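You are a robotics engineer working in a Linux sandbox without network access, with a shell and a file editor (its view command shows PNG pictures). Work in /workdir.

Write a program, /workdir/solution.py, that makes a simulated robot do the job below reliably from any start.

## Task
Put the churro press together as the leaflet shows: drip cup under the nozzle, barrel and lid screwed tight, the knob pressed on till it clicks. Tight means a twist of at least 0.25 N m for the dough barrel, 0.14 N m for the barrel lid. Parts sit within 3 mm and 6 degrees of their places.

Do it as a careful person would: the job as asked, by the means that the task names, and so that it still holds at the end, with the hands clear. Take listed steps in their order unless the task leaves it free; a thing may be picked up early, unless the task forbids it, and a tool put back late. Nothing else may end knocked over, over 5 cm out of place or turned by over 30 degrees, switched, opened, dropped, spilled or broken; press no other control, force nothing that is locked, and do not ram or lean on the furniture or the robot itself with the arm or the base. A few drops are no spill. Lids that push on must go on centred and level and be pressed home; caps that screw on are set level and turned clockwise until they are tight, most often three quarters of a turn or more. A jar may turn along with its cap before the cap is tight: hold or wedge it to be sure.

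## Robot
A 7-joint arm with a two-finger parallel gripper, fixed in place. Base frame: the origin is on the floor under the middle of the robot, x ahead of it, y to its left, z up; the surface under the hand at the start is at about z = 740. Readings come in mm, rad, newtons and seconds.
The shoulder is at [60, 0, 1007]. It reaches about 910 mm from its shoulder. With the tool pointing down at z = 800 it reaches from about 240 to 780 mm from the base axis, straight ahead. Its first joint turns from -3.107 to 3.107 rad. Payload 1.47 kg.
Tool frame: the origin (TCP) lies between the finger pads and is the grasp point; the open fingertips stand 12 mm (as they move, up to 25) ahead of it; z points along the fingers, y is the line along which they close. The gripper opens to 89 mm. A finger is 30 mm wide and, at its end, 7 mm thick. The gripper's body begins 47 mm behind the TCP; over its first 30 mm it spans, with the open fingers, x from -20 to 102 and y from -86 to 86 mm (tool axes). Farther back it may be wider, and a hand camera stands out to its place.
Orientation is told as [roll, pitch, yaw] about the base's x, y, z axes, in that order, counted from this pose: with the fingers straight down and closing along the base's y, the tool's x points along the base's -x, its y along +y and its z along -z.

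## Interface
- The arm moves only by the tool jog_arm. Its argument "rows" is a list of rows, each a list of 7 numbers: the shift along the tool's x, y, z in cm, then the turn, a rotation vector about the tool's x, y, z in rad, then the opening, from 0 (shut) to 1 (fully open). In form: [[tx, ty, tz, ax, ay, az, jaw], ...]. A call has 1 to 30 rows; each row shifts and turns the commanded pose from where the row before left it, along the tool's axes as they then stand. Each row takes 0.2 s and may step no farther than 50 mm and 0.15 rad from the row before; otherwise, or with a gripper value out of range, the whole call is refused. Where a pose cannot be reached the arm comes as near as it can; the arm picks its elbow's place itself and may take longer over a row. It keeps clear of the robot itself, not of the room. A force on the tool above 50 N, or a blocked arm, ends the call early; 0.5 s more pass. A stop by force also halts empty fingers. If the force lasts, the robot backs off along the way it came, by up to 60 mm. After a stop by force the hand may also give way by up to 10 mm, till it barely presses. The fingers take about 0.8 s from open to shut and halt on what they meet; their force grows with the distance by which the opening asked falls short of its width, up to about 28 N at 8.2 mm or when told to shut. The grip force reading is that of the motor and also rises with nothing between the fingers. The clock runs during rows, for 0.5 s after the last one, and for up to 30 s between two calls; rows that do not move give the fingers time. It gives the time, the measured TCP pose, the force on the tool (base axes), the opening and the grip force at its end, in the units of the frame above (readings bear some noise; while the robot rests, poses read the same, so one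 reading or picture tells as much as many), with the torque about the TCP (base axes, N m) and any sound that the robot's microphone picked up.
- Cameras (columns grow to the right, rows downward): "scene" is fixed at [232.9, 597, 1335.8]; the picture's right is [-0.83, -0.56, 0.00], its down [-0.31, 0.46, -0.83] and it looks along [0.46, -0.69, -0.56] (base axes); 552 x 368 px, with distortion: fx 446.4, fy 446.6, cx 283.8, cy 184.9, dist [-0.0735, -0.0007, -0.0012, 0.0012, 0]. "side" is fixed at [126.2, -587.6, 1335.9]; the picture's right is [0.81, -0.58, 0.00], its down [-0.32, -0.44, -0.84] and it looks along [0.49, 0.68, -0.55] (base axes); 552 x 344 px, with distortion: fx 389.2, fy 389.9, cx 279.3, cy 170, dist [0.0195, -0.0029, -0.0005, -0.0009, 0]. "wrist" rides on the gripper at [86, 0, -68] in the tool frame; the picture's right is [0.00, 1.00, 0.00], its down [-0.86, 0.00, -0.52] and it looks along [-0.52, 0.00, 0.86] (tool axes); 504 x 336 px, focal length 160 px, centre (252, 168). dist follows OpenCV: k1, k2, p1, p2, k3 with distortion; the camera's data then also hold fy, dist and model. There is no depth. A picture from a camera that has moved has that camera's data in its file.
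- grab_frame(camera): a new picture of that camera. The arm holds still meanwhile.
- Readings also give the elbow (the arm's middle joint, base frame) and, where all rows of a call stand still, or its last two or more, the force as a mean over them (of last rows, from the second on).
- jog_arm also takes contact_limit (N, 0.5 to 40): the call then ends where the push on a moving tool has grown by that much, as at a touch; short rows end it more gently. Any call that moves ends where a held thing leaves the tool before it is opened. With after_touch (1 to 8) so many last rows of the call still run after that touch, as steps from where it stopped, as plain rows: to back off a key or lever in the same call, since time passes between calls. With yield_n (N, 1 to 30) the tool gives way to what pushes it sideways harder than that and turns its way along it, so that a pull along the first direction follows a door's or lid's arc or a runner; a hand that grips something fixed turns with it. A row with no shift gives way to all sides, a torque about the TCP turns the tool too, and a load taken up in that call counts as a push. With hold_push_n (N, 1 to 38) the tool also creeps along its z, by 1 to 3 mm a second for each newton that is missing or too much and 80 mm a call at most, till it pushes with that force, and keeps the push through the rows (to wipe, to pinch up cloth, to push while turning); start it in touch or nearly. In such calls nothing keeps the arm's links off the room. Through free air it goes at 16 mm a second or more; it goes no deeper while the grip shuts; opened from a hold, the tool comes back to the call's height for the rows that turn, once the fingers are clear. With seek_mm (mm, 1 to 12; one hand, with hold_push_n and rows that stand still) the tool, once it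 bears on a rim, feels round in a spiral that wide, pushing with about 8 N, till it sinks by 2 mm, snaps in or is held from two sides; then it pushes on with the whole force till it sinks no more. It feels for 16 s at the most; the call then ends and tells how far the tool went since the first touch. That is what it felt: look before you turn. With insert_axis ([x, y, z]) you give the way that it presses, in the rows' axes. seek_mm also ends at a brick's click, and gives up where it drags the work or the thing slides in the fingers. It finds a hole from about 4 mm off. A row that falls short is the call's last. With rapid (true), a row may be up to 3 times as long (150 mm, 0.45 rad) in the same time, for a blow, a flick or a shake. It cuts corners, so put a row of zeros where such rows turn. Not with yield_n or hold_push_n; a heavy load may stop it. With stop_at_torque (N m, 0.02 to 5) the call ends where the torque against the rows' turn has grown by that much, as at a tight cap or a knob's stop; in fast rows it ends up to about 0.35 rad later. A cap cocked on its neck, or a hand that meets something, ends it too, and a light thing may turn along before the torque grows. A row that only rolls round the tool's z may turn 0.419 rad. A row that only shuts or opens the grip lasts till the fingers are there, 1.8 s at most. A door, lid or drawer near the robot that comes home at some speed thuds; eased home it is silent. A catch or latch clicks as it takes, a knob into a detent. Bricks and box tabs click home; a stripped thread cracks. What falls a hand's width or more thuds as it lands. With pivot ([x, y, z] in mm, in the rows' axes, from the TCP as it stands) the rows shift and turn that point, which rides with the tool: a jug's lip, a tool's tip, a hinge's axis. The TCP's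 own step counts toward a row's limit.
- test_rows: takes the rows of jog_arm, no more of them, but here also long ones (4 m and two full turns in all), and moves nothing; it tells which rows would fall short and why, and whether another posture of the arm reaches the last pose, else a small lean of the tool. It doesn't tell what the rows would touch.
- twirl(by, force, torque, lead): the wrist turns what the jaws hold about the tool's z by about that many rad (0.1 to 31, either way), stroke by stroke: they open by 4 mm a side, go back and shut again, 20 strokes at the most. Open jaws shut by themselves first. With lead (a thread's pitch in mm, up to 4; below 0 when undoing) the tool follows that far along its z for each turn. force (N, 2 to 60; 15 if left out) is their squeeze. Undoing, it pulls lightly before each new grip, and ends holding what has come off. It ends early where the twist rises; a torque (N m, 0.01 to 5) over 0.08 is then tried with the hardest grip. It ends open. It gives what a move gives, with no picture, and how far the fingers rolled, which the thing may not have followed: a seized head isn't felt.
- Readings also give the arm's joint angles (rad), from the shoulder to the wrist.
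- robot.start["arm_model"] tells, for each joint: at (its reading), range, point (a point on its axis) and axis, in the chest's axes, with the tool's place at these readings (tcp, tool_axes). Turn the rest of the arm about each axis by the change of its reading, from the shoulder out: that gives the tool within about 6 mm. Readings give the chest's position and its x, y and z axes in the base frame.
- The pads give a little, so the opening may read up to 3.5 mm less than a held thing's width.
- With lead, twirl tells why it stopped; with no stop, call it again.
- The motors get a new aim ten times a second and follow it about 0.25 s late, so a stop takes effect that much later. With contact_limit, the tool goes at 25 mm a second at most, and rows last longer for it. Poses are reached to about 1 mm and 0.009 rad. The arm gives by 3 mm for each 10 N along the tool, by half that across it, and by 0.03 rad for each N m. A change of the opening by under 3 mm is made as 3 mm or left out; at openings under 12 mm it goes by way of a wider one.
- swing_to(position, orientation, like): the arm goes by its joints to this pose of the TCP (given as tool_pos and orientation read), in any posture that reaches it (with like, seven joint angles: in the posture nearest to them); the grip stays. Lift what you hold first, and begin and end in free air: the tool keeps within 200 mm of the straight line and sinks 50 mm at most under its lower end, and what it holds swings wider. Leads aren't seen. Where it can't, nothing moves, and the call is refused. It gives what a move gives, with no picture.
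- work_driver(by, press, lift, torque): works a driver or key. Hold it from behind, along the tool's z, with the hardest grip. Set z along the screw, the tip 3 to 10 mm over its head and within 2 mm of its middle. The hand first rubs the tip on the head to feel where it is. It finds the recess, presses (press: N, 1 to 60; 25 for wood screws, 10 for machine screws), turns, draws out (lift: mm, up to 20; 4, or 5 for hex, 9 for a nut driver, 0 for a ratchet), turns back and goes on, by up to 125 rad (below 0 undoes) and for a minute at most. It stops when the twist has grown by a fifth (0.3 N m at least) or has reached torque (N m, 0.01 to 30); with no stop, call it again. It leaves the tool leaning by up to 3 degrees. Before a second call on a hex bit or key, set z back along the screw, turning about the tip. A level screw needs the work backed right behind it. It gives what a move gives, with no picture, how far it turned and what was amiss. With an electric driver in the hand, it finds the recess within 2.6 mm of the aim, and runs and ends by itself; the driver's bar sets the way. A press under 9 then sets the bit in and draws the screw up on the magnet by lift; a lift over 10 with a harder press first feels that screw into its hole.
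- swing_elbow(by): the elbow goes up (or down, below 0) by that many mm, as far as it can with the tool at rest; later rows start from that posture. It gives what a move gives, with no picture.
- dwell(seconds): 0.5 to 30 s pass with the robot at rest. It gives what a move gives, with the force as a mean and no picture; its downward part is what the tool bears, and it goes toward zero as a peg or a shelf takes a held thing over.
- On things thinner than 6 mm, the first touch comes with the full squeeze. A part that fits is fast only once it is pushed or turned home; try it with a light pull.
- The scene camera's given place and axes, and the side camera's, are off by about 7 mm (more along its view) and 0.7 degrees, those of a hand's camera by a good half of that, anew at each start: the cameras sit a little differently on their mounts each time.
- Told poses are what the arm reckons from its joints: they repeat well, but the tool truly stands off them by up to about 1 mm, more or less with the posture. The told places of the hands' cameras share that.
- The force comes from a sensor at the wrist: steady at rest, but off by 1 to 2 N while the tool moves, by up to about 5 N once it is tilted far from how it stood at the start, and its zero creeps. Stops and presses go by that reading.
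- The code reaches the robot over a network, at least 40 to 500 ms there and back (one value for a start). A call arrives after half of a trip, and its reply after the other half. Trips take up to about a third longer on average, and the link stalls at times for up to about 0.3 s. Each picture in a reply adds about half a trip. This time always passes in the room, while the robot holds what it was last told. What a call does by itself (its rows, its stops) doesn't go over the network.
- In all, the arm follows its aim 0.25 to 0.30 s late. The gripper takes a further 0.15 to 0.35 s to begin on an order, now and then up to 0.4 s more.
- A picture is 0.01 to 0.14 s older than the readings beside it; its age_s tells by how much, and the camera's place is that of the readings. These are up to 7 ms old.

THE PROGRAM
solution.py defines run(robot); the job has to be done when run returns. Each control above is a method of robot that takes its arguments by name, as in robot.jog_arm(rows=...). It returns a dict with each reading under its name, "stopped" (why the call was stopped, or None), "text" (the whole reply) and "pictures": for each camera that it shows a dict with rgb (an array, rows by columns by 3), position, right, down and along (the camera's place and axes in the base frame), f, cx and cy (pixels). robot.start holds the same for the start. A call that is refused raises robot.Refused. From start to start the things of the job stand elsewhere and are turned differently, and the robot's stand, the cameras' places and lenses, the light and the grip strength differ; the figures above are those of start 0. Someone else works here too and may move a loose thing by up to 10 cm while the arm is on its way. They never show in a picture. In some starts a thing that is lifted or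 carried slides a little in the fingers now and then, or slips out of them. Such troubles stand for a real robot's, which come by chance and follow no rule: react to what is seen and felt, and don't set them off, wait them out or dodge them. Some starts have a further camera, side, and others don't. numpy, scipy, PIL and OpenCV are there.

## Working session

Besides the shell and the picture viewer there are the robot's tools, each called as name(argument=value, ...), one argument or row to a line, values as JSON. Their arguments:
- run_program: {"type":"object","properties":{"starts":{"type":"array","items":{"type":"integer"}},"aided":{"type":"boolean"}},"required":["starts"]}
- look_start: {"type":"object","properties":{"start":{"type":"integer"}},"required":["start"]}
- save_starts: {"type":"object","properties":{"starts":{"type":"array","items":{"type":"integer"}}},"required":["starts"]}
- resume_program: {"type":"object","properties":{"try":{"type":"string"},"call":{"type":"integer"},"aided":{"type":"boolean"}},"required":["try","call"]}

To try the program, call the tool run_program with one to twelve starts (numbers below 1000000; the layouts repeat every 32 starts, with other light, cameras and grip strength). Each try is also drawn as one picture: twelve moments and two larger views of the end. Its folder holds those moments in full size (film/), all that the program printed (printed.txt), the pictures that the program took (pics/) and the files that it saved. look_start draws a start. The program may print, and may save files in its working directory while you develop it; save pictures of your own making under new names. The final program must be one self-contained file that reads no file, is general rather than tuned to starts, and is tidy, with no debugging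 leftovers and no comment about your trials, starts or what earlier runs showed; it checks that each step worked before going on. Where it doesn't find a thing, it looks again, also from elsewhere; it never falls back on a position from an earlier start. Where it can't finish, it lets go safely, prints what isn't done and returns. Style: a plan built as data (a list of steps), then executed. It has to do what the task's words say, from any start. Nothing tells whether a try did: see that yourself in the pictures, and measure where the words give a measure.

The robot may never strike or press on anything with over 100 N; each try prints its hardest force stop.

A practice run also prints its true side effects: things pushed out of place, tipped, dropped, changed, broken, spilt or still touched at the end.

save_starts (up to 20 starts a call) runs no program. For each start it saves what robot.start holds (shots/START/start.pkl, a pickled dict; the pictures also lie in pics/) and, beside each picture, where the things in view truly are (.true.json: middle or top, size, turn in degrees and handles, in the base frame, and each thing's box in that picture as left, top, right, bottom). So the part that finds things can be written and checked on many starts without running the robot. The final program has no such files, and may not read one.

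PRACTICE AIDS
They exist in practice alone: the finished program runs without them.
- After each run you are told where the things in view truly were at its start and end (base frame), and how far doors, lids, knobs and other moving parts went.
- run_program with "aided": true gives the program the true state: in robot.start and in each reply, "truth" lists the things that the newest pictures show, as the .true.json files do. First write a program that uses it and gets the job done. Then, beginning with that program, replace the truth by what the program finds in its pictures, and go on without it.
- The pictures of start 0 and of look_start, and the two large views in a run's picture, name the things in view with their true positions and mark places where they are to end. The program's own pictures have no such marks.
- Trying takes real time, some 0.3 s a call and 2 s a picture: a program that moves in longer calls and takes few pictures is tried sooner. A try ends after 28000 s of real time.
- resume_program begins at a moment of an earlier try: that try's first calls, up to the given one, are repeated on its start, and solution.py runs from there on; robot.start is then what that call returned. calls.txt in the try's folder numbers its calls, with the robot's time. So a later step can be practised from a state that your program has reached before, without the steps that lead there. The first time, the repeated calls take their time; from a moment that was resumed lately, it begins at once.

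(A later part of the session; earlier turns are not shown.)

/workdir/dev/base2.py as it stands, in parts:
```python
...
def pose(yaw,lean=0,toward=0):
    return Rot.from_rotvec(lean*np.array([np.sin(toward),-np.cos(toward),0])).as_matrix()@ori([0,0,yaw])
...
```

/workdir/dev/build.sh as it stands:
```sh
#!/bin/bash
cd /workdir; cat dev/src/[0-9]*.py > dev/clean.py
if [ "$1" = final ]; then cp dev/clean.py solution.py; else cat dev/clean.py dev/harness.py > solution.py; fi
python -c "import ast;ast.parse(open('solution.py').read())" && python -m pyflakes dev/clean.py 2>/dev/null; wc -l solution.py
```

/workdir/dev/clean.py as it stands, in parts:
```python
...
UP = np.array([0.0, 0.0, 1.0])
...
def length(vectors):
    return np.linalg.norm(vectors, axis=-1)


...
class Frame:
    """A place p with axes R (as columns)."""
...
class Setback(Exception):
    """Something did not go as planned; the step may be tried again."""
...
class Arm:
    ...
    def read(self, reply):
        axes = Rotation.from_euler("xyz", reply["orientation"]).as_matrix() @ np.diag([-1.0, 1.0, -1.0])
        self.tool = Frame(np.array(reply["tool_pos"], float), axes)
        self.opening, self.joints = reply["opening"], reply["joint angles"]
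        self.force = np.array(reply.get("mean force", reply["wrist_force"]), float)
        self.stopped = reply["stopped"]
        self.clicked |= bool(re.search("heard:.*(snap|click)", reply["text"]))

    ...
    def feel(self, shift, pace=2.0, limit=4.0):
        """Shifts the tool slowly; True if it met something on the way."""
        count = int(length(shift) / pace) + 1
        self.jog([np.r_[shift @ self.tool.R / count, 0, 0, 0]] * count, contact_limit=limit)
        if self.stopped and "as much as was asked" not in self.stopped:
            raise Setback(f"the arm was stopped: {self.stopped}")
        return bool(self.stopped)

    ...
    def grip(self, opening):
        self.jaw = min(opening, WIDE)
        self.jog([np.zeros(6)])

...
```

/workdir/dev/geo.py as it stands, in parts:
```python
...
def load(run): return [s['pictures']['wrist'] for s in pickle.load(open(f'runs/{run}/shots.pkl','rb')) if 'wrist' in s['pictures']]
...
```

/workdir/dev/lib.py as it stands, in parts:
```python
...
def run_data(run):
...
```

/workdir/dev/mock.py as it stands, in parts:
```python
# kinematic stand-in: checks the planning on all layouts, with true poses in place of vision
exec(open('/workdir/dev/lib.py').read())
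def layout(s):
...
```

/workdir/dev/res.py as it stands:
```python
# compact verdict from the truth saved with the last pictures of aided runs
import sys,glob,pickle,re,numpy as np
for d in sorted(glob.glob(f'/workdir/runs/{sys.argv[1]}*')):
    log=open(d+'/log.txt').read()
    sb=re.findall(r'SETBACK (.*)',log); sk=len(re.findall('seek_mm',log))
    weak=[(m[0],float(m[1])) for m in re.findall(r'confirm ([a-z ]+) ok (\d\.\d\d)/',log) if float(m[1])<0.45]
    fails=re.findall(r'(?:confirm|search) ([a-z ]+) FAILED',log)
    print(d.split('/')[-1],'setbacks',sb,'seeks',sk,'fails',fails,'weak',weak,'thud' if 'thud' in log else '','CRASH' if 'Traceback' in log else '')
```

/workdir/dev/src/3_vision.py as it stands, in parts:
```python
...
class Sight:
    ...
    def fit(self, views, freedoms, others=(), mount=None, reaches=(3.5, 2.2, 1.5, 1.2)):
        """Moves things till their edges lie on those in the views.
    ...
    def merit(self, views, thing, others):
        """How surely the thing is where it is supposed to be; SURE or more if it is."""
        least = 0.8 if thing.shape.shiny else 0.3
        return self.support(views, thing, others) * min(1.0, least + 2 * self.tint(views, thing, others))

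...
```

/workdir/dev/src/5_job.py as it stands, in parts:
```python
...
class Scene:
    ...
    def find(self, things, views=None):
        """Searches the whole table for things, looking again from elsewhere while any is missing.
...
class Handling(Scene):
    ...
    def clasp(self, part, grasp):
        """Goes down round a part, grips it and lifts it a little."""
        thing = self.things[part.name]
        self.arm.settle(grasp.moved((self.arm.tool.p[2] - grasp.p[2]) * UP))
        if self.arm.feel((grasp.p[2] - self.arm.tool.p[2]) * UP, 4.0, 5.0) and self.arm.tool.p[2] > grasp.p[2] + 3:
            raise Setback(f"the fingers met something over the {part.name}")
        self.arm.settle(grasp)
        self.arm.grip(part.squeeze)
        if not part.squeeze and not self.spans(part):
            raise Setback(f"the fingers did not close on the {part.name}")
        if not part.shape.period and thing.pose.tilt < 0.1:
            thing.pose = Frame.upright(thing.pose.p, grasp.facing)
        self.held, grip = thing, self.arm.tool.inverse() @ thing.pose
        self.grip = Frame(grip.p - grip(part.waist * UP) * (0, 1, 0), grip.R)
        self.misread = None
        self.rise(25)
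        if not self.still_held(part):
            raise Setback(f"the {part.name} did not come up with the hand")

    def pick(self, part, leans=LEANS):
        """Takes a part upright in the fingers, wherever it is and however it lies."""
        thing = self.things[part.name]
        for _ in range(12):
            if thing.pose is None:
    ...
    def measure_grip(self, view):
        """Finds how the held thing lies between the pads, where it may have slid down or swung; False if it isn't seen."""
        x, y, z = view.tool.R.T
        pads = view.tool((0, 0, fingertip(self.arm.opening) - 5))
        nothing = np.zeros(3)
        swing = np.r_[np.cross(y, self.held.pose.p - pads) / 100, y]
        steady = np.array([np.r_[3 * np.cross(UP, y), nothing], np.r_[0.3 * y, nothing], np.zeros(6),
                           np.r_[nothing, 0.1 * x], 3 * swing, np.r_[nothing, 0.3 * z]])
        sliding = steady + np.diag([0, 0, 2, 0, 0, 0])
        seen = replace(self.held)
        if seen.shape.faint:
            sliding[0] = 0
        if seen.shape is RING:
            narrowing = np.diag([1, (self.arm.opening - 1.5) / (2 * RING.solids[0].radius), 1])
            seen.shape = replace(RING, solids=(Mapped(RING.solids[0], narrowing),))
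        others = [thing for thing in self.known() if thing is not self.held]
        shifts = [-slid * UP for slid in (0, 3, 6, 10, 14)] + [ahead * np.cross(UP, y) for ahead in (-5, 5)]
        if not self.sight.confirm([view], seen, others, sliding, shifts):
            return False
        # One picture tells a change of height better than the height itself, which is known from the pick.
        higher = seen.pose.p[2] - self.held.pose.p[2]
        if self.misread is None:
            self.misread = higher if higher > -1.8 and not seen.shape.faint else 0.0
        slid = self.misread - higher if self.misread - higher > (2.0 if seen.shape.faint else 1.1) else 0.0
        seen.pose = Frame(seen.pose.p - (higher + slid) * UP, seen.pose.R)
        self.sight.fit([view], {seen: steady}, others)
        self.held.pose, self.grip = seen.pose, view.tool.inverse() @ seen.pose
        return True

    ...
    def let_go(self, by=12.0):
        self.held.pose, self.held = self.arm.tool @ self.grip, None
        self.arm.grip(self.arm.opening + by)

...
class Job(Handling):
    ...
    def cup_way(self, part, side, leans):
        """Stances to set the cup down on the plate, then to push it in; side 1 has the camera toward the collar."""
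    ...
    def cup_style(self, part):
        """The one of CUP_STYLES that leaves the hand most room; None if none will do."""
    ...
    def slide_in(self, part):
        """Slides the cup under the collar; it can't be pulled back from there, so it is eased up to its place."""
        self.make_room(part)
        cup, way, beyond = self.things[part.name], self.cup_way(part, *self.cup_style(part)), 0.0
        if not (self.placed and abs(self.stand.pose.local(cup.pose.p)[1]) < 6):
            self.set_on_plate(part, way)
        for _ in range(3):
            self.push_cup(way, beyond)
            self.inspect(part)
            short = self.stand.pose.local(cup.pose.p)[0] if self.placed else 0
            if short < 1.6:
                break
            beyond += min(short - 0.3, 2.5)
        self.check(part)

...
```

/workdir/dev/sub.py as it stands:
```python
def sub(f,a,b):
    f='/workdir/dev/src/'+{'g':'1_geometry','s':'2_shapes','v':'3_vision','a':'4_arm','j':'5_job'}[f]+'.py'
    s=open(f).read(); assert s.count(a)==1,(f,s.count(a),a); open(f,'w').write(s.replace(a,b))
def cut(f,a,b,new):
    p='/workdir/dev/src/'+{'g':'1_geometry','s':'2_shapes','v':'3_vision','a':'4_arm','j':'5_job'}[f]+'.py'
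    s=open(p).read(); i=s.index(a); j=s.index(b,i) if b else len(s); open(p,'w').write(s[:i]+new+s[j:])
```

```bash
cd /workdir; python dev/res.py 043; cat > dev/cup.py <<'E'
import pickle,glob,numpy as np,sys,re
np.set_printoptions(suppress=True,precision=1,linewidth=170)
for d in sorted(sum([glob.glob(f'runs/{p}*') for p in sys.argv[1:]],[])):
    T={}
    for s in pickle.load(open(d+'/shots.pkl','rb')):
        for t in s['truth'] or []: T[t['name']]=t
    st=T['press stand']; y=np.radians(st['yaw']-90); f=np.array([np.cos(y),np.sin(y)]); l=np.array([-f[1],f[0]]); ax=np.array(st['centre'][:2])-18*f
    ax2=np.mean([T[n]['centre'][:2] for n in ('dough barrel','barrel lid','sealing ring','star nozzle')],0)
    c=np.array(T['drip cup']['centre'][:2])
    log=open(d+'/log.txt').read(); seg=log[log.find('== inspect drip'):log.find('== present star')]
    est=re.findall(r'confirm drip cup ok.*? d\[(.*?)\] err\[(.*?)\]',seg)
    pushes=re.findall(r"contact_limit': 3.0\} (.*)",log[:log.find('== present star')])
    print(d[5:],f"yaw{st['yaw']:.0f}",np.array([(c-ax)@f,(c-ax)@l]),np.array([(c-ax2)@f,(c-ax2)@l]),[(round(np.array(a.split(),float)[:2]@f,1),round(np.array(b.split(),float)[:2]@f,1)) for a,b in est],[('stop' if 'stopped' in p else '-') for p in pushes])
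E
python dev/cup.py 037 038 043 | sed 's/np.float64//g'; python - <<'E'
import json,glob
for f in glob.glob('/workdir/start0/pics/*.json')+glob.glob('/workdir/shots/0/pics/*scene*.true.json'):
    d=json.load(open(f)); print(f,list(d.keys())); 
    if 'things' in d: print([t for t in d['things'] if 'cup' in t['name'] or 'stand' in t['name']]); print({k:v for k,v in d.items() if k!='things'})
E
```

```text
043_start16 setbacks ['the sealing ring did not come up with the hand'] seeks 1 fails ['sealing ring', 'sealing ring'] weak []  
043_start17 setbacks ['the arm was stopped: stopped in row 4: the held thing left the tool; the commanded pose is now the measured one'] seeks 0 fails ['barrel lid'] weak []  
043_start18 setbacks [] seeks 1 fails [] weak []  
043_start19 setbacks ['the arm was stopped: stopped in row 5: the held thing left the tool; the commanded pose is now the measured one'] seeks 0 fails ['dough barrel', 'dough barrel', 'dough barrel', 'dough barrel', 'dough barrel'] weak []  
043_start20 setbacks [] seeks 0 fails [] weak [('top knob', 0.42), ('plunger', 0.39)]  
043_start21 setbacks [] seeks 1 fails [] weak [('press', 0.41)]  
043_start22 setbacks [] seeks 0 fails [] weak [('sealing ring', 0.44)]  
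043_start23 setbacks [] seeks 0 fails [] weak []  
037_start1 yaw-90 [-2.  0.] [-2.2 -0.2] [((2.1), (-0.2)), ((-1.3), (0.5)), ((-1.1), (0.6))] ['-', '-']
037_start2 yaw-95 [ 1.  -0.5] [ 0.1 -0.7] [((1.0), (1.2)), ((0.8), (1.1))] ['-']
037_start3 yaw-1 [-0.   0.7] [-1.3  0.7] [((1.7), (1.0)), ((-0.1), (1.2)), ((-0.4), (0.9))] ['-', '-']
037_start4 yaw-90 [1. 1.] [0.3 1.5] [((0.6), (-0.5)), ((0.6), (-0.4))] ['-']
037_start5 yaw-90 [0. 0.] [-0.2  0.5] [((0.5), (0.6)), ((0.5), (0.5))] ['-']
037_start6 yaw14 [ 1.5 -0. ] [ 0.5 -0.1] [((1.3), (0.4)), ((1.5), (0.6))] ['-']
037_start8 yaw-90 [ 1. -0.] [ 1. -0.] [((1.1), (-0.4)), ((0.9), (-0.6))] ['-']
037_start9 yaw102 [-0.2  0.8] [-0.5  1.1] [((0.2), (-0.7)), ((-0.2), (-1.1))] ['-']
038_start1 yaw-89 [ 23.9 223.9] [ 46.7 314.5] [] []
038_start10 yaw-90 [ 1. -1.] [ 0.2 -1.2] [((0.9), (0.7)), ((0.5), (0.3))] ['-']
038_start11 yaw-123 [ 1.9 -0.9] [ 1.2 -0.4] [((1.5), (0.4)), ((1.2), (0.0))] ['-']
038_start12 yaw-90 [2. 0.] [ 1.2 -0.3] [((1.1), (0.4)), ((1.3), (0.7))] ['-']
038_start13 yaw-88 [0.  0.6] [0. 0.] [((1.7), (-0.5)), ((-0.2), (-0.4)), ((-0.5), (-0.7))] ['-', '-']
038_start14 yaw169 [1.5 0.9] [1.  1.2] [((0.8), (-0.4)), ((0.7), (-0.5))] ['-']
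038_start15 yaw-90 [2. 0.] [ 1. -0.] [((1.4), (0.4)), ((1.4), (0.4))] ['-']
038_start2 yaw-95 [1.9 0.6] [1.  0.1] [((1.4), (0.7)), ((1.5), (0.8))] ['-']
043_start16 yaw-90 [2. 1.] [1.5 1. ] [((1.4), (0.9)), ((1.4), (0.9))] ['-']
043_start17 yaw-19 [0.9 0.5] [ 1.1 -0.1] [((0.9), (0.2)), ((0.9), (0.2))] ['-']
043_start18 yaw66 [1.4 0.3] [0.7 0.3] [((0.6), (-0.2)), ((0.6), (-0.2))] ['-']
043_start19 yaw-88 [ 2.  -0.4] [ 1.2 -0. ] [((1.6), (0.4)), ((1.4), (0.3))] ['-']
043_start20 yaw-72 [ 0.9 -0.8] [ 0.7 -0.2] [((0.8), (0.3)), ((0.8), (0.2))] ['-']
043_start21 yaw96 [ 1.9 -0.3] [ 1.2 -0.4] [((1.0), (-0.5)), ((0.7), (-0.7))] ['-']
043_start22 yaw-138 [ 2.5 -0.8] [ 1.8 -1.3] [((1.4), (-0.5)), ((1.5), (-0.4))] ['-']
043_start23 yaw98 [0.9 0.4] [-0.  -0.2] [((-0.1), (-1.0)), ((0.1), (-0.9))] ['-']
/workdir/start0/pics/000_wrist.json ['position', 'right', 'down', 'along', 'f', 'cx', 'cy', 'age_s']
/workdir/start0/pics/000_scene.json ['position', 'right', 'down', 'along', 'f', 'cx', 'cy', 'fy', 'dist', 'model', 'age_s']
/workdir/start0/pics/000_side.json ['position', 'right', 'down', 'along', 'f', 'cx', 'cy', 'fy', 'dist', 'model', 'age_s']
/workdir/shots/0/pics/000_scene.true.json ['time_s', 'things']
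[{'name': 'press stand', 'centre': [635.0, -30.0, 787.0], 'size': [160.0, 135.0, 94.0], 'yaw': -90.0, 'tilt': 0, 'foot_top_z': [740.0, 834.0], 'box': [242, 178, 334, 260]}, {'name': 'drip cup', 'centre': [570.0, -225.0, 753.0], 'size': [56.0, 56.0, 18.0], 'yaw': -90.0, 'tilt': 0, 'foot_top_z': [744.0, 762.0], 'box': [346, 181, 370, 200]}]
{'time_s': 0.0}
```

```bash
cd /workdir; grep -B8 -A45 'SETBACK' runs/043_start19/log.txt | cut -c1-210 | grep -v PIC | head -60; grep -B5 -A3 'SETBACK' runs/043_start17/log.txt | cut -c1-210;  grep -B6 -A3 'SETBACK' runs/043_start16/log.txt | cut -c1-210
```

```text
#104 jog_2  t177.5 [710.0, 244.6, 844.9] [0.005, 0.005, -2.583] F[0.0, 0.0, 0.2] o70.7 g0.0  
#105 jog_1  t179.7 [709.4, 245.0, 845.3] [-0.002, 0.005, -2.583] F[0.09, 0.13, -0.01] o49.0 g27.3  
#106 jog_4  t181.2 [710.1, 245.1, 871.7] [0.002, 0.009, -2.581] F[0.7, 0.7, 1.4] o48.3 g27.6  
     confirm dough barrel FAILED 0.29/0.71 0.29/0.73 0.32/0.73 0.32/0.75 0.30/0.74 0.24/0.59 [711.2 245.6 770.2] y32.2 tilt0.3 d[0. 0. 0.] err[-0.1  0.6 26.2] true[711.0, 245.0, 799.0] y-92 tilt0
#108 jog_4  t183.7 [698.8, 241.2, 959.0] [-0.002, 0.005, -2.583] F[0.0, -0.1, -1.4] o48.3 g27.6  
#109 jog_8  t186.1 [587.7, 81.3, 959.8] [0.005, 0.01, -2.906] F[0.1, 0.2, -1.5] o48.3 g27.4  
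#110 jog_6  t187.7 [624.4, -25.2, 960.0] [-0.003, 0.002, 3.114] F[0.2, 0.1, -0.1] o4.4 g2.9 stopped in row 5: the held thing left the tool; the commanded pose is now the measured one 
!!!! SETBACK the arm was stopped: stopped in row 5: the held thing left the tool; the commanded pose is now the measured one
== recover dough barrel
     confirm dough barrel FAILED 0.13/0.16 0.14/0.16 0.14/0.15 0.12/0.15 0.12/0.15 0.13/0.23 [625.  -24.8 858.8] y-1.5 tilt0.1 d[0. 0. 0.] err[ 10.1 -31.9 104.8] true[615.0, 7.0, 809.0] y-121 tilt0
#112 jog_1  t189.9 [624.4, -25.0, 960.2] [-0.003, 0.004, 3.114] F[0.1, 0.12, 0.02] o18.0 g0.0  
#113 jog_4  t191.4 [624.3, -24.9, 989.9] [-0.003, 0.004, 3.114] F[0.0, 0.1, -0.1] o18.0 g0.1  
== measure_stand 
== inspect dough barrel
#114 jog_2  t193.2 [622.1, -52.0, 976.0] [0.0, -0.007, 3.049] F[0.0, 0.1, -0.1] o88.7 g0.0  
     confirm press ok 0.65/0.57 [657.2 -54.8 740.4] y-177.8 tilt0.0 d[ 0.2 -0.   0.4] err[-0.8  0.5  0.4] true[640.0, -56.0, 787.0] y-88 tilt0
     confirm dough barrel FAILED 0.25/0.05 [657.2 -54.8 824. ] y-87.8 tilt0.0 d[0. 0. 0.] err[ 42.2 -61.8  70. ] true[615.0, 7.0, 809.0] y-121 tilt0
#116 jog_12  t197.0 [641.4, -86.2, 975.9] [0.004, 0.0, -2.033] F[0.0, 0.2, 0.1] o88.7 g0.2  
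     confirm press ok 0.65/0.48 [657.6 -55.6 740.2] y-177.5 tilt0.0 d[ 0.4 -0.7  0.2] err[-0.4 -0.4  0.2] true[640.0, -56.0, 787.0] y-88 tilt0
     confirm dough barrel FAILED 0.20/0.08 0.24/0.09 0.26/0.10 [657.2 -54.8 824. ] y-87.8 tilt0.0 d[0. 0. 0.] err[ 42.2 -61.8  70. ] true[615.0, 7.0, 809.0] y-121 tilt0
#118 jog_22  t202.9 [647.2, -21.5, 976.1] [-0.001, 0.0, 1.85] F[0.0, 0.0, 0.0] o88.7 g0.0  
     confirm press ok 0.52/0.43 [657.3 -53.9 739.4] y-178.6 tilt0.0 d[ 0.1  0.9 -0.6] err[-0.7  1.7 -0.6] true[640.0, -56.0, 787.0] y-88 tilt0
     confirm dough barrel FAILED 0.22/0.08 0.25/0.09 0.26/0.11 [657.2 -54.8 824. ] y-87.8 tilt0.0 d[0. 0. 0.] err[ 42.2 -61.8  70. ] true[615.0, 7.0, 809.0] y-121 tilt0
== present dough barrel
== pick dough barrel
== find 
#120 jog_13  t207.0 [570.5, -189.8, 985.5] [0.0, 0.339, -3.142] F[-0.3, 0.2, 0.1] o88.7 g0.1  
#122 jog_6  t209.3 [570.1, 0.4, 985.5] [0.001, 0.339, -3.142] F[-0.1, 0.2, 0.2] o88.7 g0.1  
#124 jog_6  t211.6 [570.0, 189.8, 985.4] [0.001, 0.339, -3.142] F[-0.3, 0.0, 0.1] o88.7 g0.0  
     search dough barrel ok 0.73/0.35 0.16/0.50 0.15/0.35 0.14/0.31 0.37/0.25 0.23/0.48 [614.2   7.5 753.6] y-2.9 tilt0.2  err[-0.7  0.3 -0.4] true[615.0, 7.0, 809.0] y-121 tilt0
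== examine dough barrel
#126 jog_13  t226.3 [606.9, 31.1, 985.0] [0.002, 0.002, 1.855] F[0.0, 0.1, 0.0] o88.7 g0.0  
#127 jog_2  t227.4 [606.8, 31.1, 942.9] [0.0, -0.005, 1.857] F[-0.2, 0.1, -0.1] o88.7 g0.0  
#129 jog_12  t230.9 [589.8, 7.5, 943.7] [0.0, 0.0, -3.128] F[0.0, -0.1, -0.1] o88.7 g0.0  
#131 jog_12  t234.4 [607.3, -16.6, 943.3] [0.0, -0.002, -1.831] F[0.0, 0.1, 0.1] o88.7 g0.0  
     study dough barrel ok 0.67/0.35 [614.8   7.1 754.3] y-63.9 tilt0.0 d[ 0.6 -0.3  0.7] err[-0.2  0.1  0.3] true[615.0, 7.0, 809.0] y-121 tilt0
== take dough barrel
#133 jog_17  t243.0 [615.1, 5.9, 944.7] [-0.002, -0.003, 2.553] F[-0.1, 0.0, -0.1] o70.7 g0.1  
     confirm dough barrel ok 0.73/0.33 [614.3   7.3 753.6] y-63.9 tilt0.0 d[-0.5  0.1 -0.7] err[-0.7  0.3 -0.4] true[615.0, 7.0, 809.0] y-121 tilt0
     confirm plunger ok 0.66/0.77 [711.5 161.1 741.9] y0.0 tilt0.0 d[ 1.   2.6 -0.5] err[ 0.5  1.1 -2.1] true[711.0, 160.0, 827.0] y-89 tilt0
#135 jog_2  t246.1 [614.1, 7.5, 900.3] [-0.002, -0.003, 2.555] F[0.1, 0.0, 0.1] o70.7 g0.1  
#154 jog_2  t338.7 [568.6, -261.9, 800.7] [-0.002, 0.122, 2.665] F[-0.3, -0.2, -0.1] o79.9 g0.1  
#155 jog_2  t339.9 [567.8, -260.6, 800.7] [-0.002, 0.122, 2.665] F[-0.6, -0.3, 0.1] o79.9 g0.1  
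#156 jog_8 {'contact_limit': 5.0} t342.2 [568.1, -260.6, 769.5] [-0.002, 0.122, 2.665] F[-0.4, -0.3, 0.3] o79.9 g0.1  
#157 jog_1  t344.3 [568.2, -260.7, 769.7] [-0.002, 0.122, 2.665] F[-0.44, -0.17, 0.25] o57.5 g28.2  
#158 jog_4  t346.1 [567.4, -260.9, 794.2] [0.0, 0.122, 2.665] F[-0.2, -0.3, 0.2] o44.0 g1.7 stopped in row 4: the held thing left the tool; the commanded pose is now the measured one 
!!!! SETBACK the arm was stopped: stopped in row 4: the held thing left the tool; the commanded pose is now the measured one
== recover barrel lid
#159 PIC 40
     confirm barrel lid FAILED 0.25/0.34 0.29/0.33 0.29/0.35 0.30/0.42 0.31/0.44 0.29/0.28 [ 569.8 -262.1  768.3] y-27.2 tilt0.1 d[0. 0. 0.] err[-0.1 -4.  24.8] true[570.0, -258.0, 753.0] y-89 tilt0
     confirm sealing ring ok 0.65/0.56 [583.3 166.4 752.4] y-0.0 tilt0.0 d[-0.  -0.   0.2] err[-0.7  0.4  0.4] true[584.0, 166.0, 755.0] y-88 tilt0
#79 jog_6 {'contact_limit': 5.0} t145.5 [583.7, 165.9, 775.6] [0.0, 0.003, -1.554] F[-0.1, 0.3, 0.6] o70.8 g0.0  
#80 jog_1  t147.5 [584.4, 166.2, 776.1] [0.002, 0.003, -1.554] F[-0.21, 0.26, 1.59] o35.5 g3.3  
#81 jog_4  t149.6 [583.9, 165.7, 800.3] [0.002, 0.005, -1.554] F[-0.2, 0.5, 0.3] o37.2 g0.1  
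#82 PIC 21
     confirm sealing ring FAILED 0.27/0.23 0.32/0.26 0.32/0.22 0.30/0.39 0.27/0.41 0.27/0.17 [583.6 165.9 776.1] y91.0 tilt0.1 d[0. 0. 0.] err[-0.4  0.9 24.1] true[584.0, 165.0, 755.0] y-88 tilt0
!!!! SETBACK the sealing ring did not come up with the hand
== recover sealing ring
#83 PIC 22
     confirm sealing ring FAILED 0.29/0.25 0.33/0.25 0.32/0.21 0.27/0.38 0.28/0.41 0.26/0.18 [583.6 165.9 776.1] y91.0 tilt0.1 d[0. 0. 0.] err[-0.4  0.9 24.1] true[584.0, 165.0, 755.0] y-88 tilt0
```

```bash
cd /workdir; cat > dev/ed.py <<'E'
exec(open('/workdir/dev/sub.py').read())
sub('j','''        shifts = [-slid * UP for slid in (0, 3, 6, 10, 14)] + [ahead * np.cross(UP, y) for ahead in (-5, 5)]
''','''        slides = (0, 3, 6, 10, 14, 19, 25, 31) if seen.shape.height > 50 else (0, 3, 6, 10, 14)
        shifts = [-slid * UP for slid in slides] + [ahead * np.cross(UP, y) for ahead in (-5, 5)]
''')
sub('j','''            raise Setback(f"the {part.name} did not come up with the hand")
''','''            raise Setback(f"the {part.name} did not come up with the hand")
        if length(self.grip.p - grip.p) > 8:
            self.arm.feel(-25 * UP, 2.0, 3.0)
            self.let_go(20)
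            raise Setback(f"the {part.name} slid in the fingers")
''')
sub('j','self.cup_way(part, *self.cup_style(part)), 0.0','self.cup_way(part, *self.cup_style(part)), 0.8')
sub('j','beyond += min(short - 0.3, 2.5)','beyond += min(short - 0.7, 2.5)')
E
python dev/ed.py; dev/build.sh; cat > dev/t.py <<'E'
exec(open('/workdir/dev/lib.py').read())
V,F=run_data('043_start19')
f=[f for f in F if f['name']=='dough barrel' and not f['ok']][0]
t=f['T']['dough barrel']; S=f['S']
for sl in (0,10,14,19,25,31):
    g=replace(t,pose=Frame(t.pose.p-sl*UP,t.pose.R)); S.fit(f['views'],{g:np.diag([3,.3,2,0,0,0])},[x for x in f['T'].values() if x is not t],reaches=(5,3.5,2.2,1.5,1.2)); print(sl,g.pose.p,S.merit(f['views'],g,[]))
E
python dev/t.py
```

```text
1906 solution.py
0 [710.67 245.6  768.07] 0.302251601062046
10 [711.18 245.64 760.88] 0.3177088401844819
14 [711.32 245.66 755.72] 0.3007119115542748
19 [711.55 245.85 748.93] 0.39323597948128114
25 [711.05 245.56 744.35] 0.5082133679550106
31 [710.43 245.38 742.87] 0.49737031638710266
```

run_program(
  starts=[24,25,26,27,28,29,30,31],
  aided=true,
)

```text
start 24: the program ran to its end; ended at 513 s after 270 calls; force stops 0; side effects: none; picture: runs/044_start24/film.png
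truly, at the start (base frame, mm): press stand middle [638.0, -53.0, 787.0], turned -91.0 degrees; drip cup middle [570.0, -225.0, 753.0], turned -90.0 degrees; star nozzle middle [588.0, 261.0, 753.0], turned -91.0 degrees; sealing ring middle [586.0, 174.0, 755.0], turned -91.0 degrees; plunger middle [706.0, 168.0, 827.0], turned -91.0 degrees; cross handle middle [660.0, -270.0, 753.0], turned -90.0 degrees; dough barrel middle [708.0, 253.0, 799.0], turned -91.0 degrees; barrel lid middle [570.0, -312.0, 753.0], turned -90.0 degrees; top knob middle [727.0, -270.0, 756.0], turned -90.0 degrees; grey parts tray middle [647.0, 214.0, 746.0], turned -91.0 degrees
truly, at the end (base frame, mm): press stand middle [692.0, -11.0, 787.0], turned -87.0 degrees; drip cup middle [710.0, -10.0, 763.0], turned -120.0 degrees; star nozzle middle [710.0, -10.0, 809.0], turned -175.0 degrees; sealing ring middle [710.0, -11.0, 821.0], turned 179.0 degrees; plunger middle [709.0, -10.0, 907.0], turned -107.0 degrees; cross handle middle [709.0, -10.0, 973.0], turned -87.0 degrees; dough barrel middle [709.0, -11.0, 879.0], turned -134.0 degrees; barrel lid middle [709.0, -11.0, 933.0], turned -52.0 degrees; top knob middle [709.0, -10.0, 994.0], turned -92.0 degrees; grey parts tray middle [647.0, 214.0, 746.0], turned -91.0 degrees; grey spares tray middle [645.0, -270.0, 746.0], turned -90.0 degrees
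While trying to measure the stand: the stand has moved
While trying to measure the stand: the stand has moved
calls 270 pics 63 cpu 42

start 25: the program ran to its end; ended at 547 s after 240 calls; force stops 0; side effects: none; picture: runs/044_start25/film.png
truly, at the start (base frame, mm): press stand middle [679.0, -13.0, 787.0], turned 22.0 degrees; drip cup middle [570.0, -225.0, 753.0], turned -90.0 degrees; star nozzle middle [585.0, 255.0, 753.0], turned -90.0 degrees; sealing ring middle [585.0, 168.0, 755.0], turned -90.0 degrees; plunger middle [705.0, 165.0, 827.0], turned -90.0 degrees; cross handle middle [660.0, -270.0, 753.0], turned -90.0 degrees; dough barrel middle [705.0, 250.0, 799.0], turned -90.0 degrees; barrel lid middle [570.0, -312.0, 753.0], turned -90.0 degrees; top knob middle [727.0, -270.0, 756.0], turned -90.0 degrees; grey parts tray middle [645.0, 210.0, 746.0], turned -90.0 degrees
truly, at the end (base frame, mm): press stand middle [679.0, -13.0, 787.0], turned 22.0 degrees; drip cup middle [672.0, 3.0, 763.0], turned 30.0 degrees; star nozzle middle [672.0, 3.0, 809.0], turned 168.0 degrees; sealing ring middle [672.0, 4.0, 821.0], turned 179.0 degrees; plunger middle [672.0, 3.0, 907.0], turned -105.0 degrees; cross handle middle [672.0, 3.0, 973.0], turned 23.0 degrees; dough barrel middle [672.0, 3.0, 879.0], turned -131.0 degrees; barrel lid middle [672.0, 3.0, 933.0], turned -53.0 degrees; top knob middle [672.0, 3.0, 994.0], turned -77.0 degrees; grey parts tray middle [645.0, 210.0, 746.0], turned -90.0 degrees; grey spares tray middle [645.0, -270.0, 746.0], turned -90.0 degrees
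calls 240 pics 58 cpu 42

start 26: the program ran to its end; ended at 502 s after 244 calls; force stops 0; side effects: none; picture: runs/044_start26/film.png
truly, at the start (base frame, mm): press stand middle [675.0, 102.0, 787.0], turned 17.0 degrees; drip cup middle [570.0, -125.0, 753.0], turned -90.0 degrees; star nozzle middle [572.0, 352.0, 753.0], turned -88.0 degrees; sealing ring middle [575.0, 265.0, 755.0], turned -88.0 degrees; plunger middle [695.0, 266.0, 827.0], turned -88.0 degrees; cross handle middle [660.0, -170.0, 753.0], turned -90.0 degrees; dough barrel middle [692.0, 351.0, 799.0], turned -88.0 degrees; barrel lid middle [570.0, -212.0, 753.0], turned -90.0 degrees; top knob middle [727.0, -170.0, 756.0], turned -90.0 degrees
truly, at the end (base frame, mm): press stand middle [675.0, 102.0, 787.0], turned 17.0 degrees; drip cup middle [669.0, 118.0, 763.0], turned 26.0 degrees; star nozzle middle [670.0, 119.0, 809.0], turned -169.0 degrees; sealing ring middle [669.0, 119.0, 821.0], turned -167.0 degrees; plunger middle [670.0, 119.0, 907.0], turned -99.0 degrees; cross handle middle [670.0, 119.0, 973.0], turned 16.0 degrees; dough barrel middle [670.0, 119.0, 879.0], turned -59.0 degrees; barrel lid middle [670.0, 119.0, 933.0], turned -41.0 degrees; top knob middle [670.0, 119.0, 994.0], turned -76.0 degrees; grey spares tray middle [645.0, -170.0, 746.0], turned -90.0 degrees
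calls 244 pics 57 cpu 43

start 27: the program ran to its end; ended at 485 s after 241 calls; force stops 0; side effects: none; picture: runs/044_start27/film.png
truly, at the start (base frame, mm): press stand middle [665.0, -35.0, 787.0], turned -95.0 degrees; drip cup middle [570.0, -225.0, 753.0], turned -90.0 degrees; star nozzle middle [585.0, 255.0, 753.0], turned -90.0 degrees; sealing ring middle [585.0, 168.0, 755.0], turned -90.0 degrees; plunger middle [705.0, 165.0, 827.0], turned -90.0 degrees; cross handle middle [660.0, -270.0, 753.0], turned -90.0 degrees; dough barrel middle [705.0, 250.0, 799.0], turned -90.0 degrees; barrel lid middle [570.0, -312.0, 753.0], turned -90.0 degrees; top knob middle [727.0, -270.0, 756.0], turned -90.0 degrees; grey parts tray middle [645.0, 210.0, 746.0], turned -90.0 degrees; grey spares tray middle [645.0, -270.0, 746.0], turned -90.0 degrees
truly, at the end (base frame, mm): press stand middle [665.0, -35.0, 787.0], turned -96.0 degrees; drip cup middle [682.0, -37.0, 763.0], turned -128.0 degrees; star nozzle middle [682.0, -37.0, 809.0], turned 170.0 degrees; sealing ring middle [682.0, -38.0, 821.0], turned 174.0 degrees; plunger middle [682.0, -37.0, 907.0], turned -108.0 degrees; cross handle middle [682.0, -36.0, 973.0], turned 84.0 degrees; dough barrel middle [682.0, -37.0, 879.0], turned -134.0 degrees; barrel lid middle [682.0, -37.0, 933.0], turned -52.0 degrees; top knob middle [682.0, -37.0, 994.0], turned -81.0 degrees; grey parts tray middle [645.0, 210.0, 746.0], turned -90.0 degrees; grey spares tray middle [645.0, -270.0, 746.0], turned -90.0 degrees
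calls 241 pics 57 cpu 41

start 28: the program ran to its end; ended at 564 s after 266 calls; force stops 0; side effects: none; picture: runs/044_start28/film.png
truly, at the start (base frame, mm): press stand middle [636.0, 70.0, 787.0], turned -90.0 degrees; drip cup middle [571.0, -131.0, 753.0], turned -91.0 degrees; star nozzle middle [594.0, 359.0, 753.0], turned -93.0 degrees; sealing ring middle [589.0, 273.0, 755.0], turned -93.0 degrees; plunger middle [708.0, 262.0, 827.0], turned -93.0 degrees; cross handle middle [660.0, -178.0, 753.0], turned -91.0 degrees; dough barrel middle [713.0, 347.0, 799.0], turned -93.0 degrees; barrel lid middle [569.0, -218.0, 753.0], turned -91.0 degrees; top knob middle [727.0, -179.0, 756.0], turned -91.0 degrees
truly, at the end (base frame, mm): press stand middle [636.0, 70.0, 787.0], turned -90.0 degrees; drip cup middle [653.0, 69.0, 763.0], turned -122.0 degrees; star nozzle middle [654.0, 70.0, 809.0], turned -165.0 degrees; sealing ring middle [652.0, 70.0, 821.0], turned -174.0 degrees; plunger middle [653.0, 70.0, 907.0], turned -107.0 degrees; cross handle middle [652.0, 70.0, 973.0], turned 91.0 degrees; dough barrel middle [653.0, 70.0, 879.0], turned -77.0 degrees; barrel lid middle [653.0, 70.0, 933.0], turned -61.0 degrees; top knob middle [653.0, 70.0, 994.0], turned -69.0 degrees; grey spares tray middle [645.0, -177.0, 746.0], turned -91.0 degrees
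calls 266 pics 66 cpu 52

start 29: the program ran to its end; ended at 642 s after 304 calls; force stops 0; side effects: none; picture: runs/044_start29/film.png
truly, at the start (base frame, mm): press stand middle [700.0, -103.0, 787.0], turned -74.0 degrees; drip cup middle [570.0, -275.0, 753.0], turned -90.0 degrees; star nozzle middle [582.0, 204.0, 753.0], turned -87.0 degrees; sealing ring middle [586.0, 117.0, 755.0], turned -87.0 degrees; plunger middle [706.0, 120.0, 827.0], turned -87.0 degrees; cross handle middle [660.0, -320.0, 753.0], turned -90.0 degrees; dough barrel middle [702.0, 205.0, 799.0], turned -87.0 degrees; barrel lid middle [570.0, -362.0, 753.0], turned -90.0 degrees; top knob middle [727.0, -320.0, 756.0], turned -90.0 degrees; grey parts tray middle [644.0, 162.0, 746.0], turned -87.0 degrees; grey spares tray middle [645.0, -320.0, 746.0], turned -90.0 degrees; churro press leaflet middle [905.0, -149.0, 873.0], turned -90.0 degrees
truly, at the end (base frame, mm): press stand middle [684.0, -101.0, 787.0], turned -73.0 degrees; drip cup middle [701.0, -96.0, 763.0], turned -61.0 degrees; star nozzle middle [700.0, -96.0, 809.0], turned -178.0 degrees; sealing ring middle [701.0, -96.0, 821.0], turned 170.0 degrees; plunger middle [701.0, -96.0, 907.0], turned -107.0 degrees; cross handle middle [702.0, -96.0, 973.0], turned -73.0 degrees; dough barrel middle [701.0, -96.0, 879.0], turned -131.0 degrees; barrel lid middle [701.0, -96.0, 933.0], turned -34.0 degrees; top knob middle [701.0, -96.0, 994.0], turned -94.0 degrees; grey parts tray middle [644.0, 162.0, 746.0], turned -87.0 degrees
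While trying to put the cross handle on the rod: the arm was stopped: stopped in row 4: the held thing left the tool; the commanded pose is now the measured one
calls 304 pics 75 cpu 59

start 30: the program ran to its end; ended at 560 s after 274 calls; force stops 0; side effects: none; picture: runs/044_start30/film.png
truly, at the start (base frame, mm): press stand middle [635.0, -30.0, 787.0], turned -90.0 degrees; drip cup middle [570.0, -225.0, 753.0], turned -90.0 degrees; star nozzle middle [572.0, 261.0, 753.0], turned -90.0 degrees; sealing ring middle [572.0, 174.0, 755.0], turned -90.0 degrees; plunger middle [692.0, 171.0, 827.0], turned -90.0 degrees; cross handle middle [660.0, -270.0, 753.0], turned -90.0 degrees; dough barrel middle [692.0, 256.0, 799.0], turned -90.0 degrees; barrel lid middle [570.0, -312.0, 753.0], turned -90.0 degrees; top knob middle [727.0, -270.0, 756.0], turned -90.0 degrees; grey parts tray middle [632.0, 216.0, 746.0], turned -90.0 degrees
truly, at the end (base frame, mm): press stand middle [635.0, -30.0, 787.0], turned -90.0 degrees; drip cup middle [652.0, -30.0, 763.0], turned -123.0 degrees; star nozzle middle [653.0, -30.0, 809.0], turned -167.0 degrees; sealing ring middle [652.0, -30.0, 821.0], turned 179.0 degrees; plunger middle [653.0, -30.0, 907.0], turned -108.0 degrees; cross handle middle [653.0, -30.0, 973.0], turned -90.0 degrees; dough barrel middle [653.0, -30.0, 879.0], turned -133.0 degrees; barrel lid middle [653.0, -30.0, 933.0], turned -48.0 degrees; top knob middle [653.0, -30.0, 994.0], turned -100.0 degrees; grey parts tray middle [633.0, 216.0, 746.0], turned -90.0 degrees; grey spares tray middle [645.0, -270.0, 746.0], turned -90.0 degrees
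While trying to screw the barrel lid tight: the arm was stopped: stopped in row 7: the held thing left the tool; the commanded pose is now the measured one
calls 274 pics 66 cpu 55

start 31: the program ran to its end; ended at 526 s after 240 calls; force stops 0; side effects: none; picture: runs/044_start31/film.png
truly, at the start (base frame, mm): press stand middle [689.0, -97.0, 787.0], turned -111.0 degrees; drip cup middle [570.0, -275.0, 753.0], turned -90.0 degrees; star nozzle middle [583.0, 202.0, 753.0], turned -89.0 degrees; sealing ring middle [584.0, 115.0, 755.0], turned -89.0 degrees; plunger middle [704.0, 113.0, 827.0], turned -89.0 degrees; cross handle middle [660.0, -320.0, 753.0], turned -90.0 degrees; dough barrel middle [703.0, 198.0, 799.0], turned -89.0 degrees; barrel lid middle [570.0, -362.0, 753.0], turned -90.0 degrees; top knob middle [727.0, -320.0, 756.0], turned -90.0 degrees; grey parts tray middle [644.0, 158.0, 746.0], turned -89.0 degrees
truly, at the end (base frame, mm): press stand middle [689.0, -97.0, 787.0], turned -111.0 degrees; drip cup middle [705.0, -103.0, 763.0], turned -149.0 degrees; star nozzle middle [705.0, -104.0, 809.0], turned 173.0 degrees; sealing ring middle [706.0, -103.0, 821.0], turned 170.0 degrees; plunger middle [706.0, -103.0, 907.0], turned -110.0 degrees; cross handle middle [706.0, -103.0, 973.0], turned 69.0 degrees; dough barrel middle [706.0, -103.0, 879.0], turned -139.0 degrees; barrel lid middle [706.0, -103.0, 933.0], turned -63.0 degrees; top knob middle [706.0, -103.0, 994.0], turned -96.0 degrees; grey parts tray middle [644.0, 158.0, 746.0], turned -89.0 degrees
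calls 240 pics 57 cpu 41
```

```bash
cd /workdir; python dev/res.py 044 | cut -c1-260; python dev/cup.py 044 | sed 's/np.float64//g'; grep -v '^#' runs/044_start24/log.txt | sed -n 11,40p | cut -c1-190; grep -B4 -A3 SETBACK runs/044_start29/log.txt runs/044_start30/log.txt | cut -c18-230
```

```text
044_start24 setbacks ['the stand has moved', 'the stand has moved'] seeks 0 fails ['press', 'press'] weak []  
044_start25 setbacks [] seeks 1 fails [] weak []  
044_start26 setbacks [] seeks 0 fails [] weak [('drip cup', 0.43), ('press', 0.41), ('press', 0.43), ('press', 0.41)]  
044_start27 setbacks [] seeks 0 fails [] weak []  
044_start28 setbacks [] seeks 1 fails ['top knob', 'top knob'] weak [('press', 0.42)]  
044_start29 setbacks ['the arm was stopped: stopped in row 4: the held thing left the tool; the commanded pose is now the measured one'] seeks 0 fails ['cross handle', 'cross handle'] weak [('sealing ring', 0.43), ('cross handle', 0.3), ('top knob', 0.37)]  
044_start30 setbacks ['the arm was stopped: stopped in row 7: the held thing left the tool; the commanded pose is now the measured one'] seeks 0 fails ['barrel lid'] weak [('sealing ring', 0.42)] thud 
044_start31 setbacks [] seeks 0 fails [] weak [('top knob', 0.41)]  
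044_start24 yaw-87 [-0.  -0.1] [-0.5 -0.7] [((-0.9), (0.0)), ((-1.1), (-0.2))] ['-']
044_start25 yaw22 [ 0.5 -0.5] [ 0.2 -0.1] [((0.1), (-0.1)), ((0.1), (-0.2))] ['-']
044_start26 yaw17 [ 0.9 -1.1] [ 0.7 -1. ] [((0.5), (0.2)), ((0.1), (-0.2))] ['-']
044_start27 yaw-96 [0.9 0.2] [ 0.  -0.2] [((0.3), (-0.7)), ((0.4), (-0.7))] ['-']
044_start28 yaw-90 [1. 1.] [0. 1.] [((0.4), (0.7)), ((0.4), (0.7))] ['-']
044_start29 yaw-73 [0.3 0.2] [-0.2  0.1] [((-0.6), (0.2)), ((-0.8), (-0.0))] ['-']
044_start30 yaw-90 [1. 0.] [ 0.8 -0. ] [((1.1), (-0.2)), ((0.5), (-0.8))] ['-']
044_start31 yaw-111 [ 0.9 -0.1] [0.8 0. ] [((0.7), (0.2)), ((0.7), (0.3))] ['-']
     confirm press FAILED 0.14/0.33 [654.7 -54.  741. ] y178.7 tilt0.0 d[0. 0. 0.] err[-53.3 -31.6   1. ] true[690.0, -22.0, 787.0] y-89 tilt0
     search press ok 0.37/0.60 0.66/0.64 0.22/0.33 0.19/0.48 0.19/0.53 0.22/0.55 [707.5 -23.  741.7] y-179.2 tilt0.0 d[52.8 31.   0.7] err[-0.5 -1.2  1.7] true[690.0, -22.0, 787.0] y-89 tilt
!!!! SETBACK the stand has moved
== recover 
== measure_stand 
     confirm press FAILED 0.14/0.54 [707.5 -23.  740. ] y-179.2 tilt0.0 d[0. 0. 0.] err[-18.5 -11.2   0. ] true[708.0, -12.0, 787.0] y-87 tilt0
     search press ok 0.35/0.75 0.59/0.75 0.20/0.56 0.21/0.28 0.15/0.55 0.17/0.52 [726.2  -8.3 738.9] y-177.0 tilt0.0 d[18.7 14.6 -1.1] err[ 0.3  2.8 -1.1] true[708.0, -12.0, 787.0] y-87 tilt
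!!!! SETBACK the stand has moved
== recover 
== measure_stand 
     confirm press ok 0.50/0.80 [725.9  -8.7 738.8] y-176.8 tilt0.0 d[-0.3 -0.4 -1.2] err[-0.   2.3 -1.2] true[708.0, -12.0, 787.0] y-87 tilt0
     confirm press ok 0.67/0.72 [725.4 -11.1 740.4] y-177.1 tilt0.0 d[-0.6 -2.4  0.4] err[-0.6 -0.   0.4] true[708.0, -12.0, 787.0] y-87 tilt0
     confirm press ok 0.69/0.72 [726.1 -11.5 741. ] y-176.8 tilt0.0 d[ 0.7 -0.4  1. ] err[ 0.1 -0.5  1. ] true[708.0, -12.0, 787.0] y-87 tilt0
     confirm press ok 0.66/0.71 [726.2 -11.3 741. ] y-176.8 tilt0.0 d[0.1 0.2 1. ] err[ 0.2 -0.3  1. ] true[708.0, -12.0, 787.0] y-87 tilt0
     confirm press ok 0.73/0.74 [726.4 -11.4 740.1] y-176.6 tilt0.0 d[ 0.3 -0.   0.1] err[ 0.4 -0.5  0.1] true[708.0, -12.0, 787.0] y-87 tilt0
== measure_stand 
     confirm press ok 0.55/0.82 [709.   -8.6 738.4] y-176.5 tilt0.0 d[ 2.9  2.4 -1.6] err[-1.   2.3 -1.6] true[692.0, -12.0, 787.0] y-87 tilt0
     confirm press ok 0.67/0.79 [708.9 -10.8 740.1] y-176.7 tilt0.0 d[-0.1 -2.2  0.1] err[-1.   0.1  0.1] true[692.0, -12.0, 787.0] y-87 tilt0
     confirm press ok 0.68/0.74 [709.3 -10.6 740.6] y-176.5 tilt0.0 d[0.3 0.3 0.6] err[-0.7  0.3  0.6] true[692.0, -12.0, 787.0] y-87 tilt0
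     confirm press ok 0.66/0.77 [709.2 -10.9 740.3] y-176.5 tilt0.0 d[-0.1 -0.3  0.3] err[-0.8 -0.   0.3] true[692.0, -12.0, 787.0] y-87 tilt0
== pick drip cup
== take drip cup
     confirm drip cup ok 0.81/0.93 [ 570.5 -225.7  745.9] y-0.0 tilt0.0 d[ 1.2 -0.6 -0.2] err[ 0.5 -0.7  1.9] true[570.0, -225.0, 753.0] y-90 tilt0
     confirm barrel lid ok 0.70/0.76 [ 570.6 -311.9  746.4] y-0.0 tilt0.0 d[ 1.4 -0.3 -0.5] err[0.6 0.1 2.9] true[570.0, -312.0, 753.0] y-90 tilt0
     confirm cross handle ok 0.66/0.84 [ 660.7 -270.9  744.4] y-89.7 tilt0.0 d[ 1.4 -0.  -0.5] err[ 0.7 -0.9  0.4] true[660.0, -270.0, 753.0] y-90 tilt0
     confirm top knob ok 0.60/0.43 [ 726.8 -269.9  746.8] y-0.0 tilt0.0 d[ 1.1 -0.2 -0.2] err[-0.2  0.1  2.9] true[727.0, -270.0, 756.0] y-90 tilt0
     confirm drip cup ok 0.84/0.88 [ 570.2 -225.   745.5] y-0.0 tilt0.0 d[-0.3  0.7 -0.5] err[ 0.2 -0.   1.5] true[570.0, -225.0, 753.0] y-90 tilt0
     confirm drip cup ok 0.81/0.87 0.81/0.87 0.81/0.87 0.37/0.89 0.19/0.83 0.29/0.77 [ 570.4 -225.3  769.8] y33.5 tilt0.2 d[0.7 0.5 0.8] err[ 0.4 -0.3  0.8] true[570.0, -225.0, 778.0] y-90 t
     confirm drip cup ok 0.78/0.63 0.77/0.63 0.45/0.69 0.41/0.70 0.23/0.46 0.31/0.67 [635.2 -15.4 845.9] y4.2 tilt1.0 d[0.6 0.  0.6] err[ 0.1 -0.5  0.9] true[635.0, -15.0, 854.0] y-119 tilt1
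     confirm press ok 0.72/0.64 [709.2 -11.3 740.1] y-176.3 tilt0.0 d[ 0.1 -0.3  0.1] err[-0.7 -0.4  0.1] true[692.0, -12.0, 787.0] y-87 tilt0
log.txt-#204 jog_2  t467.5 [659.8, -322.0, 799.7] [-0.002, -0.005, 1.574] F[0.6, 0.5, 0.0] o44.0 g0.0  
log.txt-#205 jog_8 {'contact_limit': 5.0} t469.8 [659.4, -321.7, 772.0] [-0.002, -0.005, 1.574] F[0.5, 0.3, -0.1] o44.0 g0.1  
log.txt-#206 jog_1  t471.4 [659.3, -321.7, 771.9] [-0.002, -0.005, 1.574] F[0.52, 0.28, -0.05] o22.0 g27.9  
log.txt-#207 jog_4  t472.9 [659.2, -322.1, 796.9] [-0.002, -0.004, 1.574] F[0.4, 0.1, 0.1] o0.0 g22.6 stopped in row 4: the held thing left the tool; the commanded pose is now the measured one 
log.txt:!!!! SETBACK the arm was stopped: stopped in row 4: the held thing left the tool; the commanded pose is now the measured one
log.txt-== recover cross handle
log.txt-#208 PIC 51
log.txt-     confirm cross handle ok 0.30/0.48 0.27/0.50 0.28/0.55 0.28/0.65 0.34/0.60 0.30/0.46 [ 659.4 -326.5  767.9] y-89.9 tilt2.0 d[-0.  -4.1 -0.7] err[-4.6 -6.8 23.9] true[664.0, -320.0, 753.0] y-93 tilt0

log.txt-#156 jog_4  t314.2 [569.1, -313.3, 792.6] [0.0, 0.0, 2.19] F[0.0, -0.4, -1.2] o57.6 g28.0  
log.txt-#157 PIC 40
log.txt-     confirm barrel lid ok 0.63/0.72 0.63/0.72 0.41/0.73 0.18/0.72 0.25/0.54 0.63/0.72 [ 569.4 -313.8  768.9] y-54.5 tilt0.3 d[ 0.7 -1.   0.6] err[-0.6 -0.7  0.4] true[570.0, -313.0, 778.0] y-90 tilt0
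log.txt-#158 jog_10  t317.1 [568.7, -312.8, 980.5] [0.0, 0.001, 2.19] F[0.0, -0.1, -0.5] o0.0 g22.7 stopped in row 7: the held thing left the tool; the commanded pose is now the measured one ['heard: thud']
log.txt:!!!! SETBACK the arm was stopped: stopped in row 7: the held thing left the tool; the commanded pose is now the measured one
log.txt-== recover barrel lid
log.txt-#159 PIC 41
log.txt-     confirm barrel lid FAILED 0.12/0.05 0.09/0.05 0.09/0.06 0.08/0.05 0.11/0.06 0.08/0.05 [ 568.5 -312.7  957.2] y-54.5 tilt0.0 d[0. 0. 0.] err[-20.4 -10.7 213.7] true[589.0, -302.0, 753.0] y-94 tilt0
```

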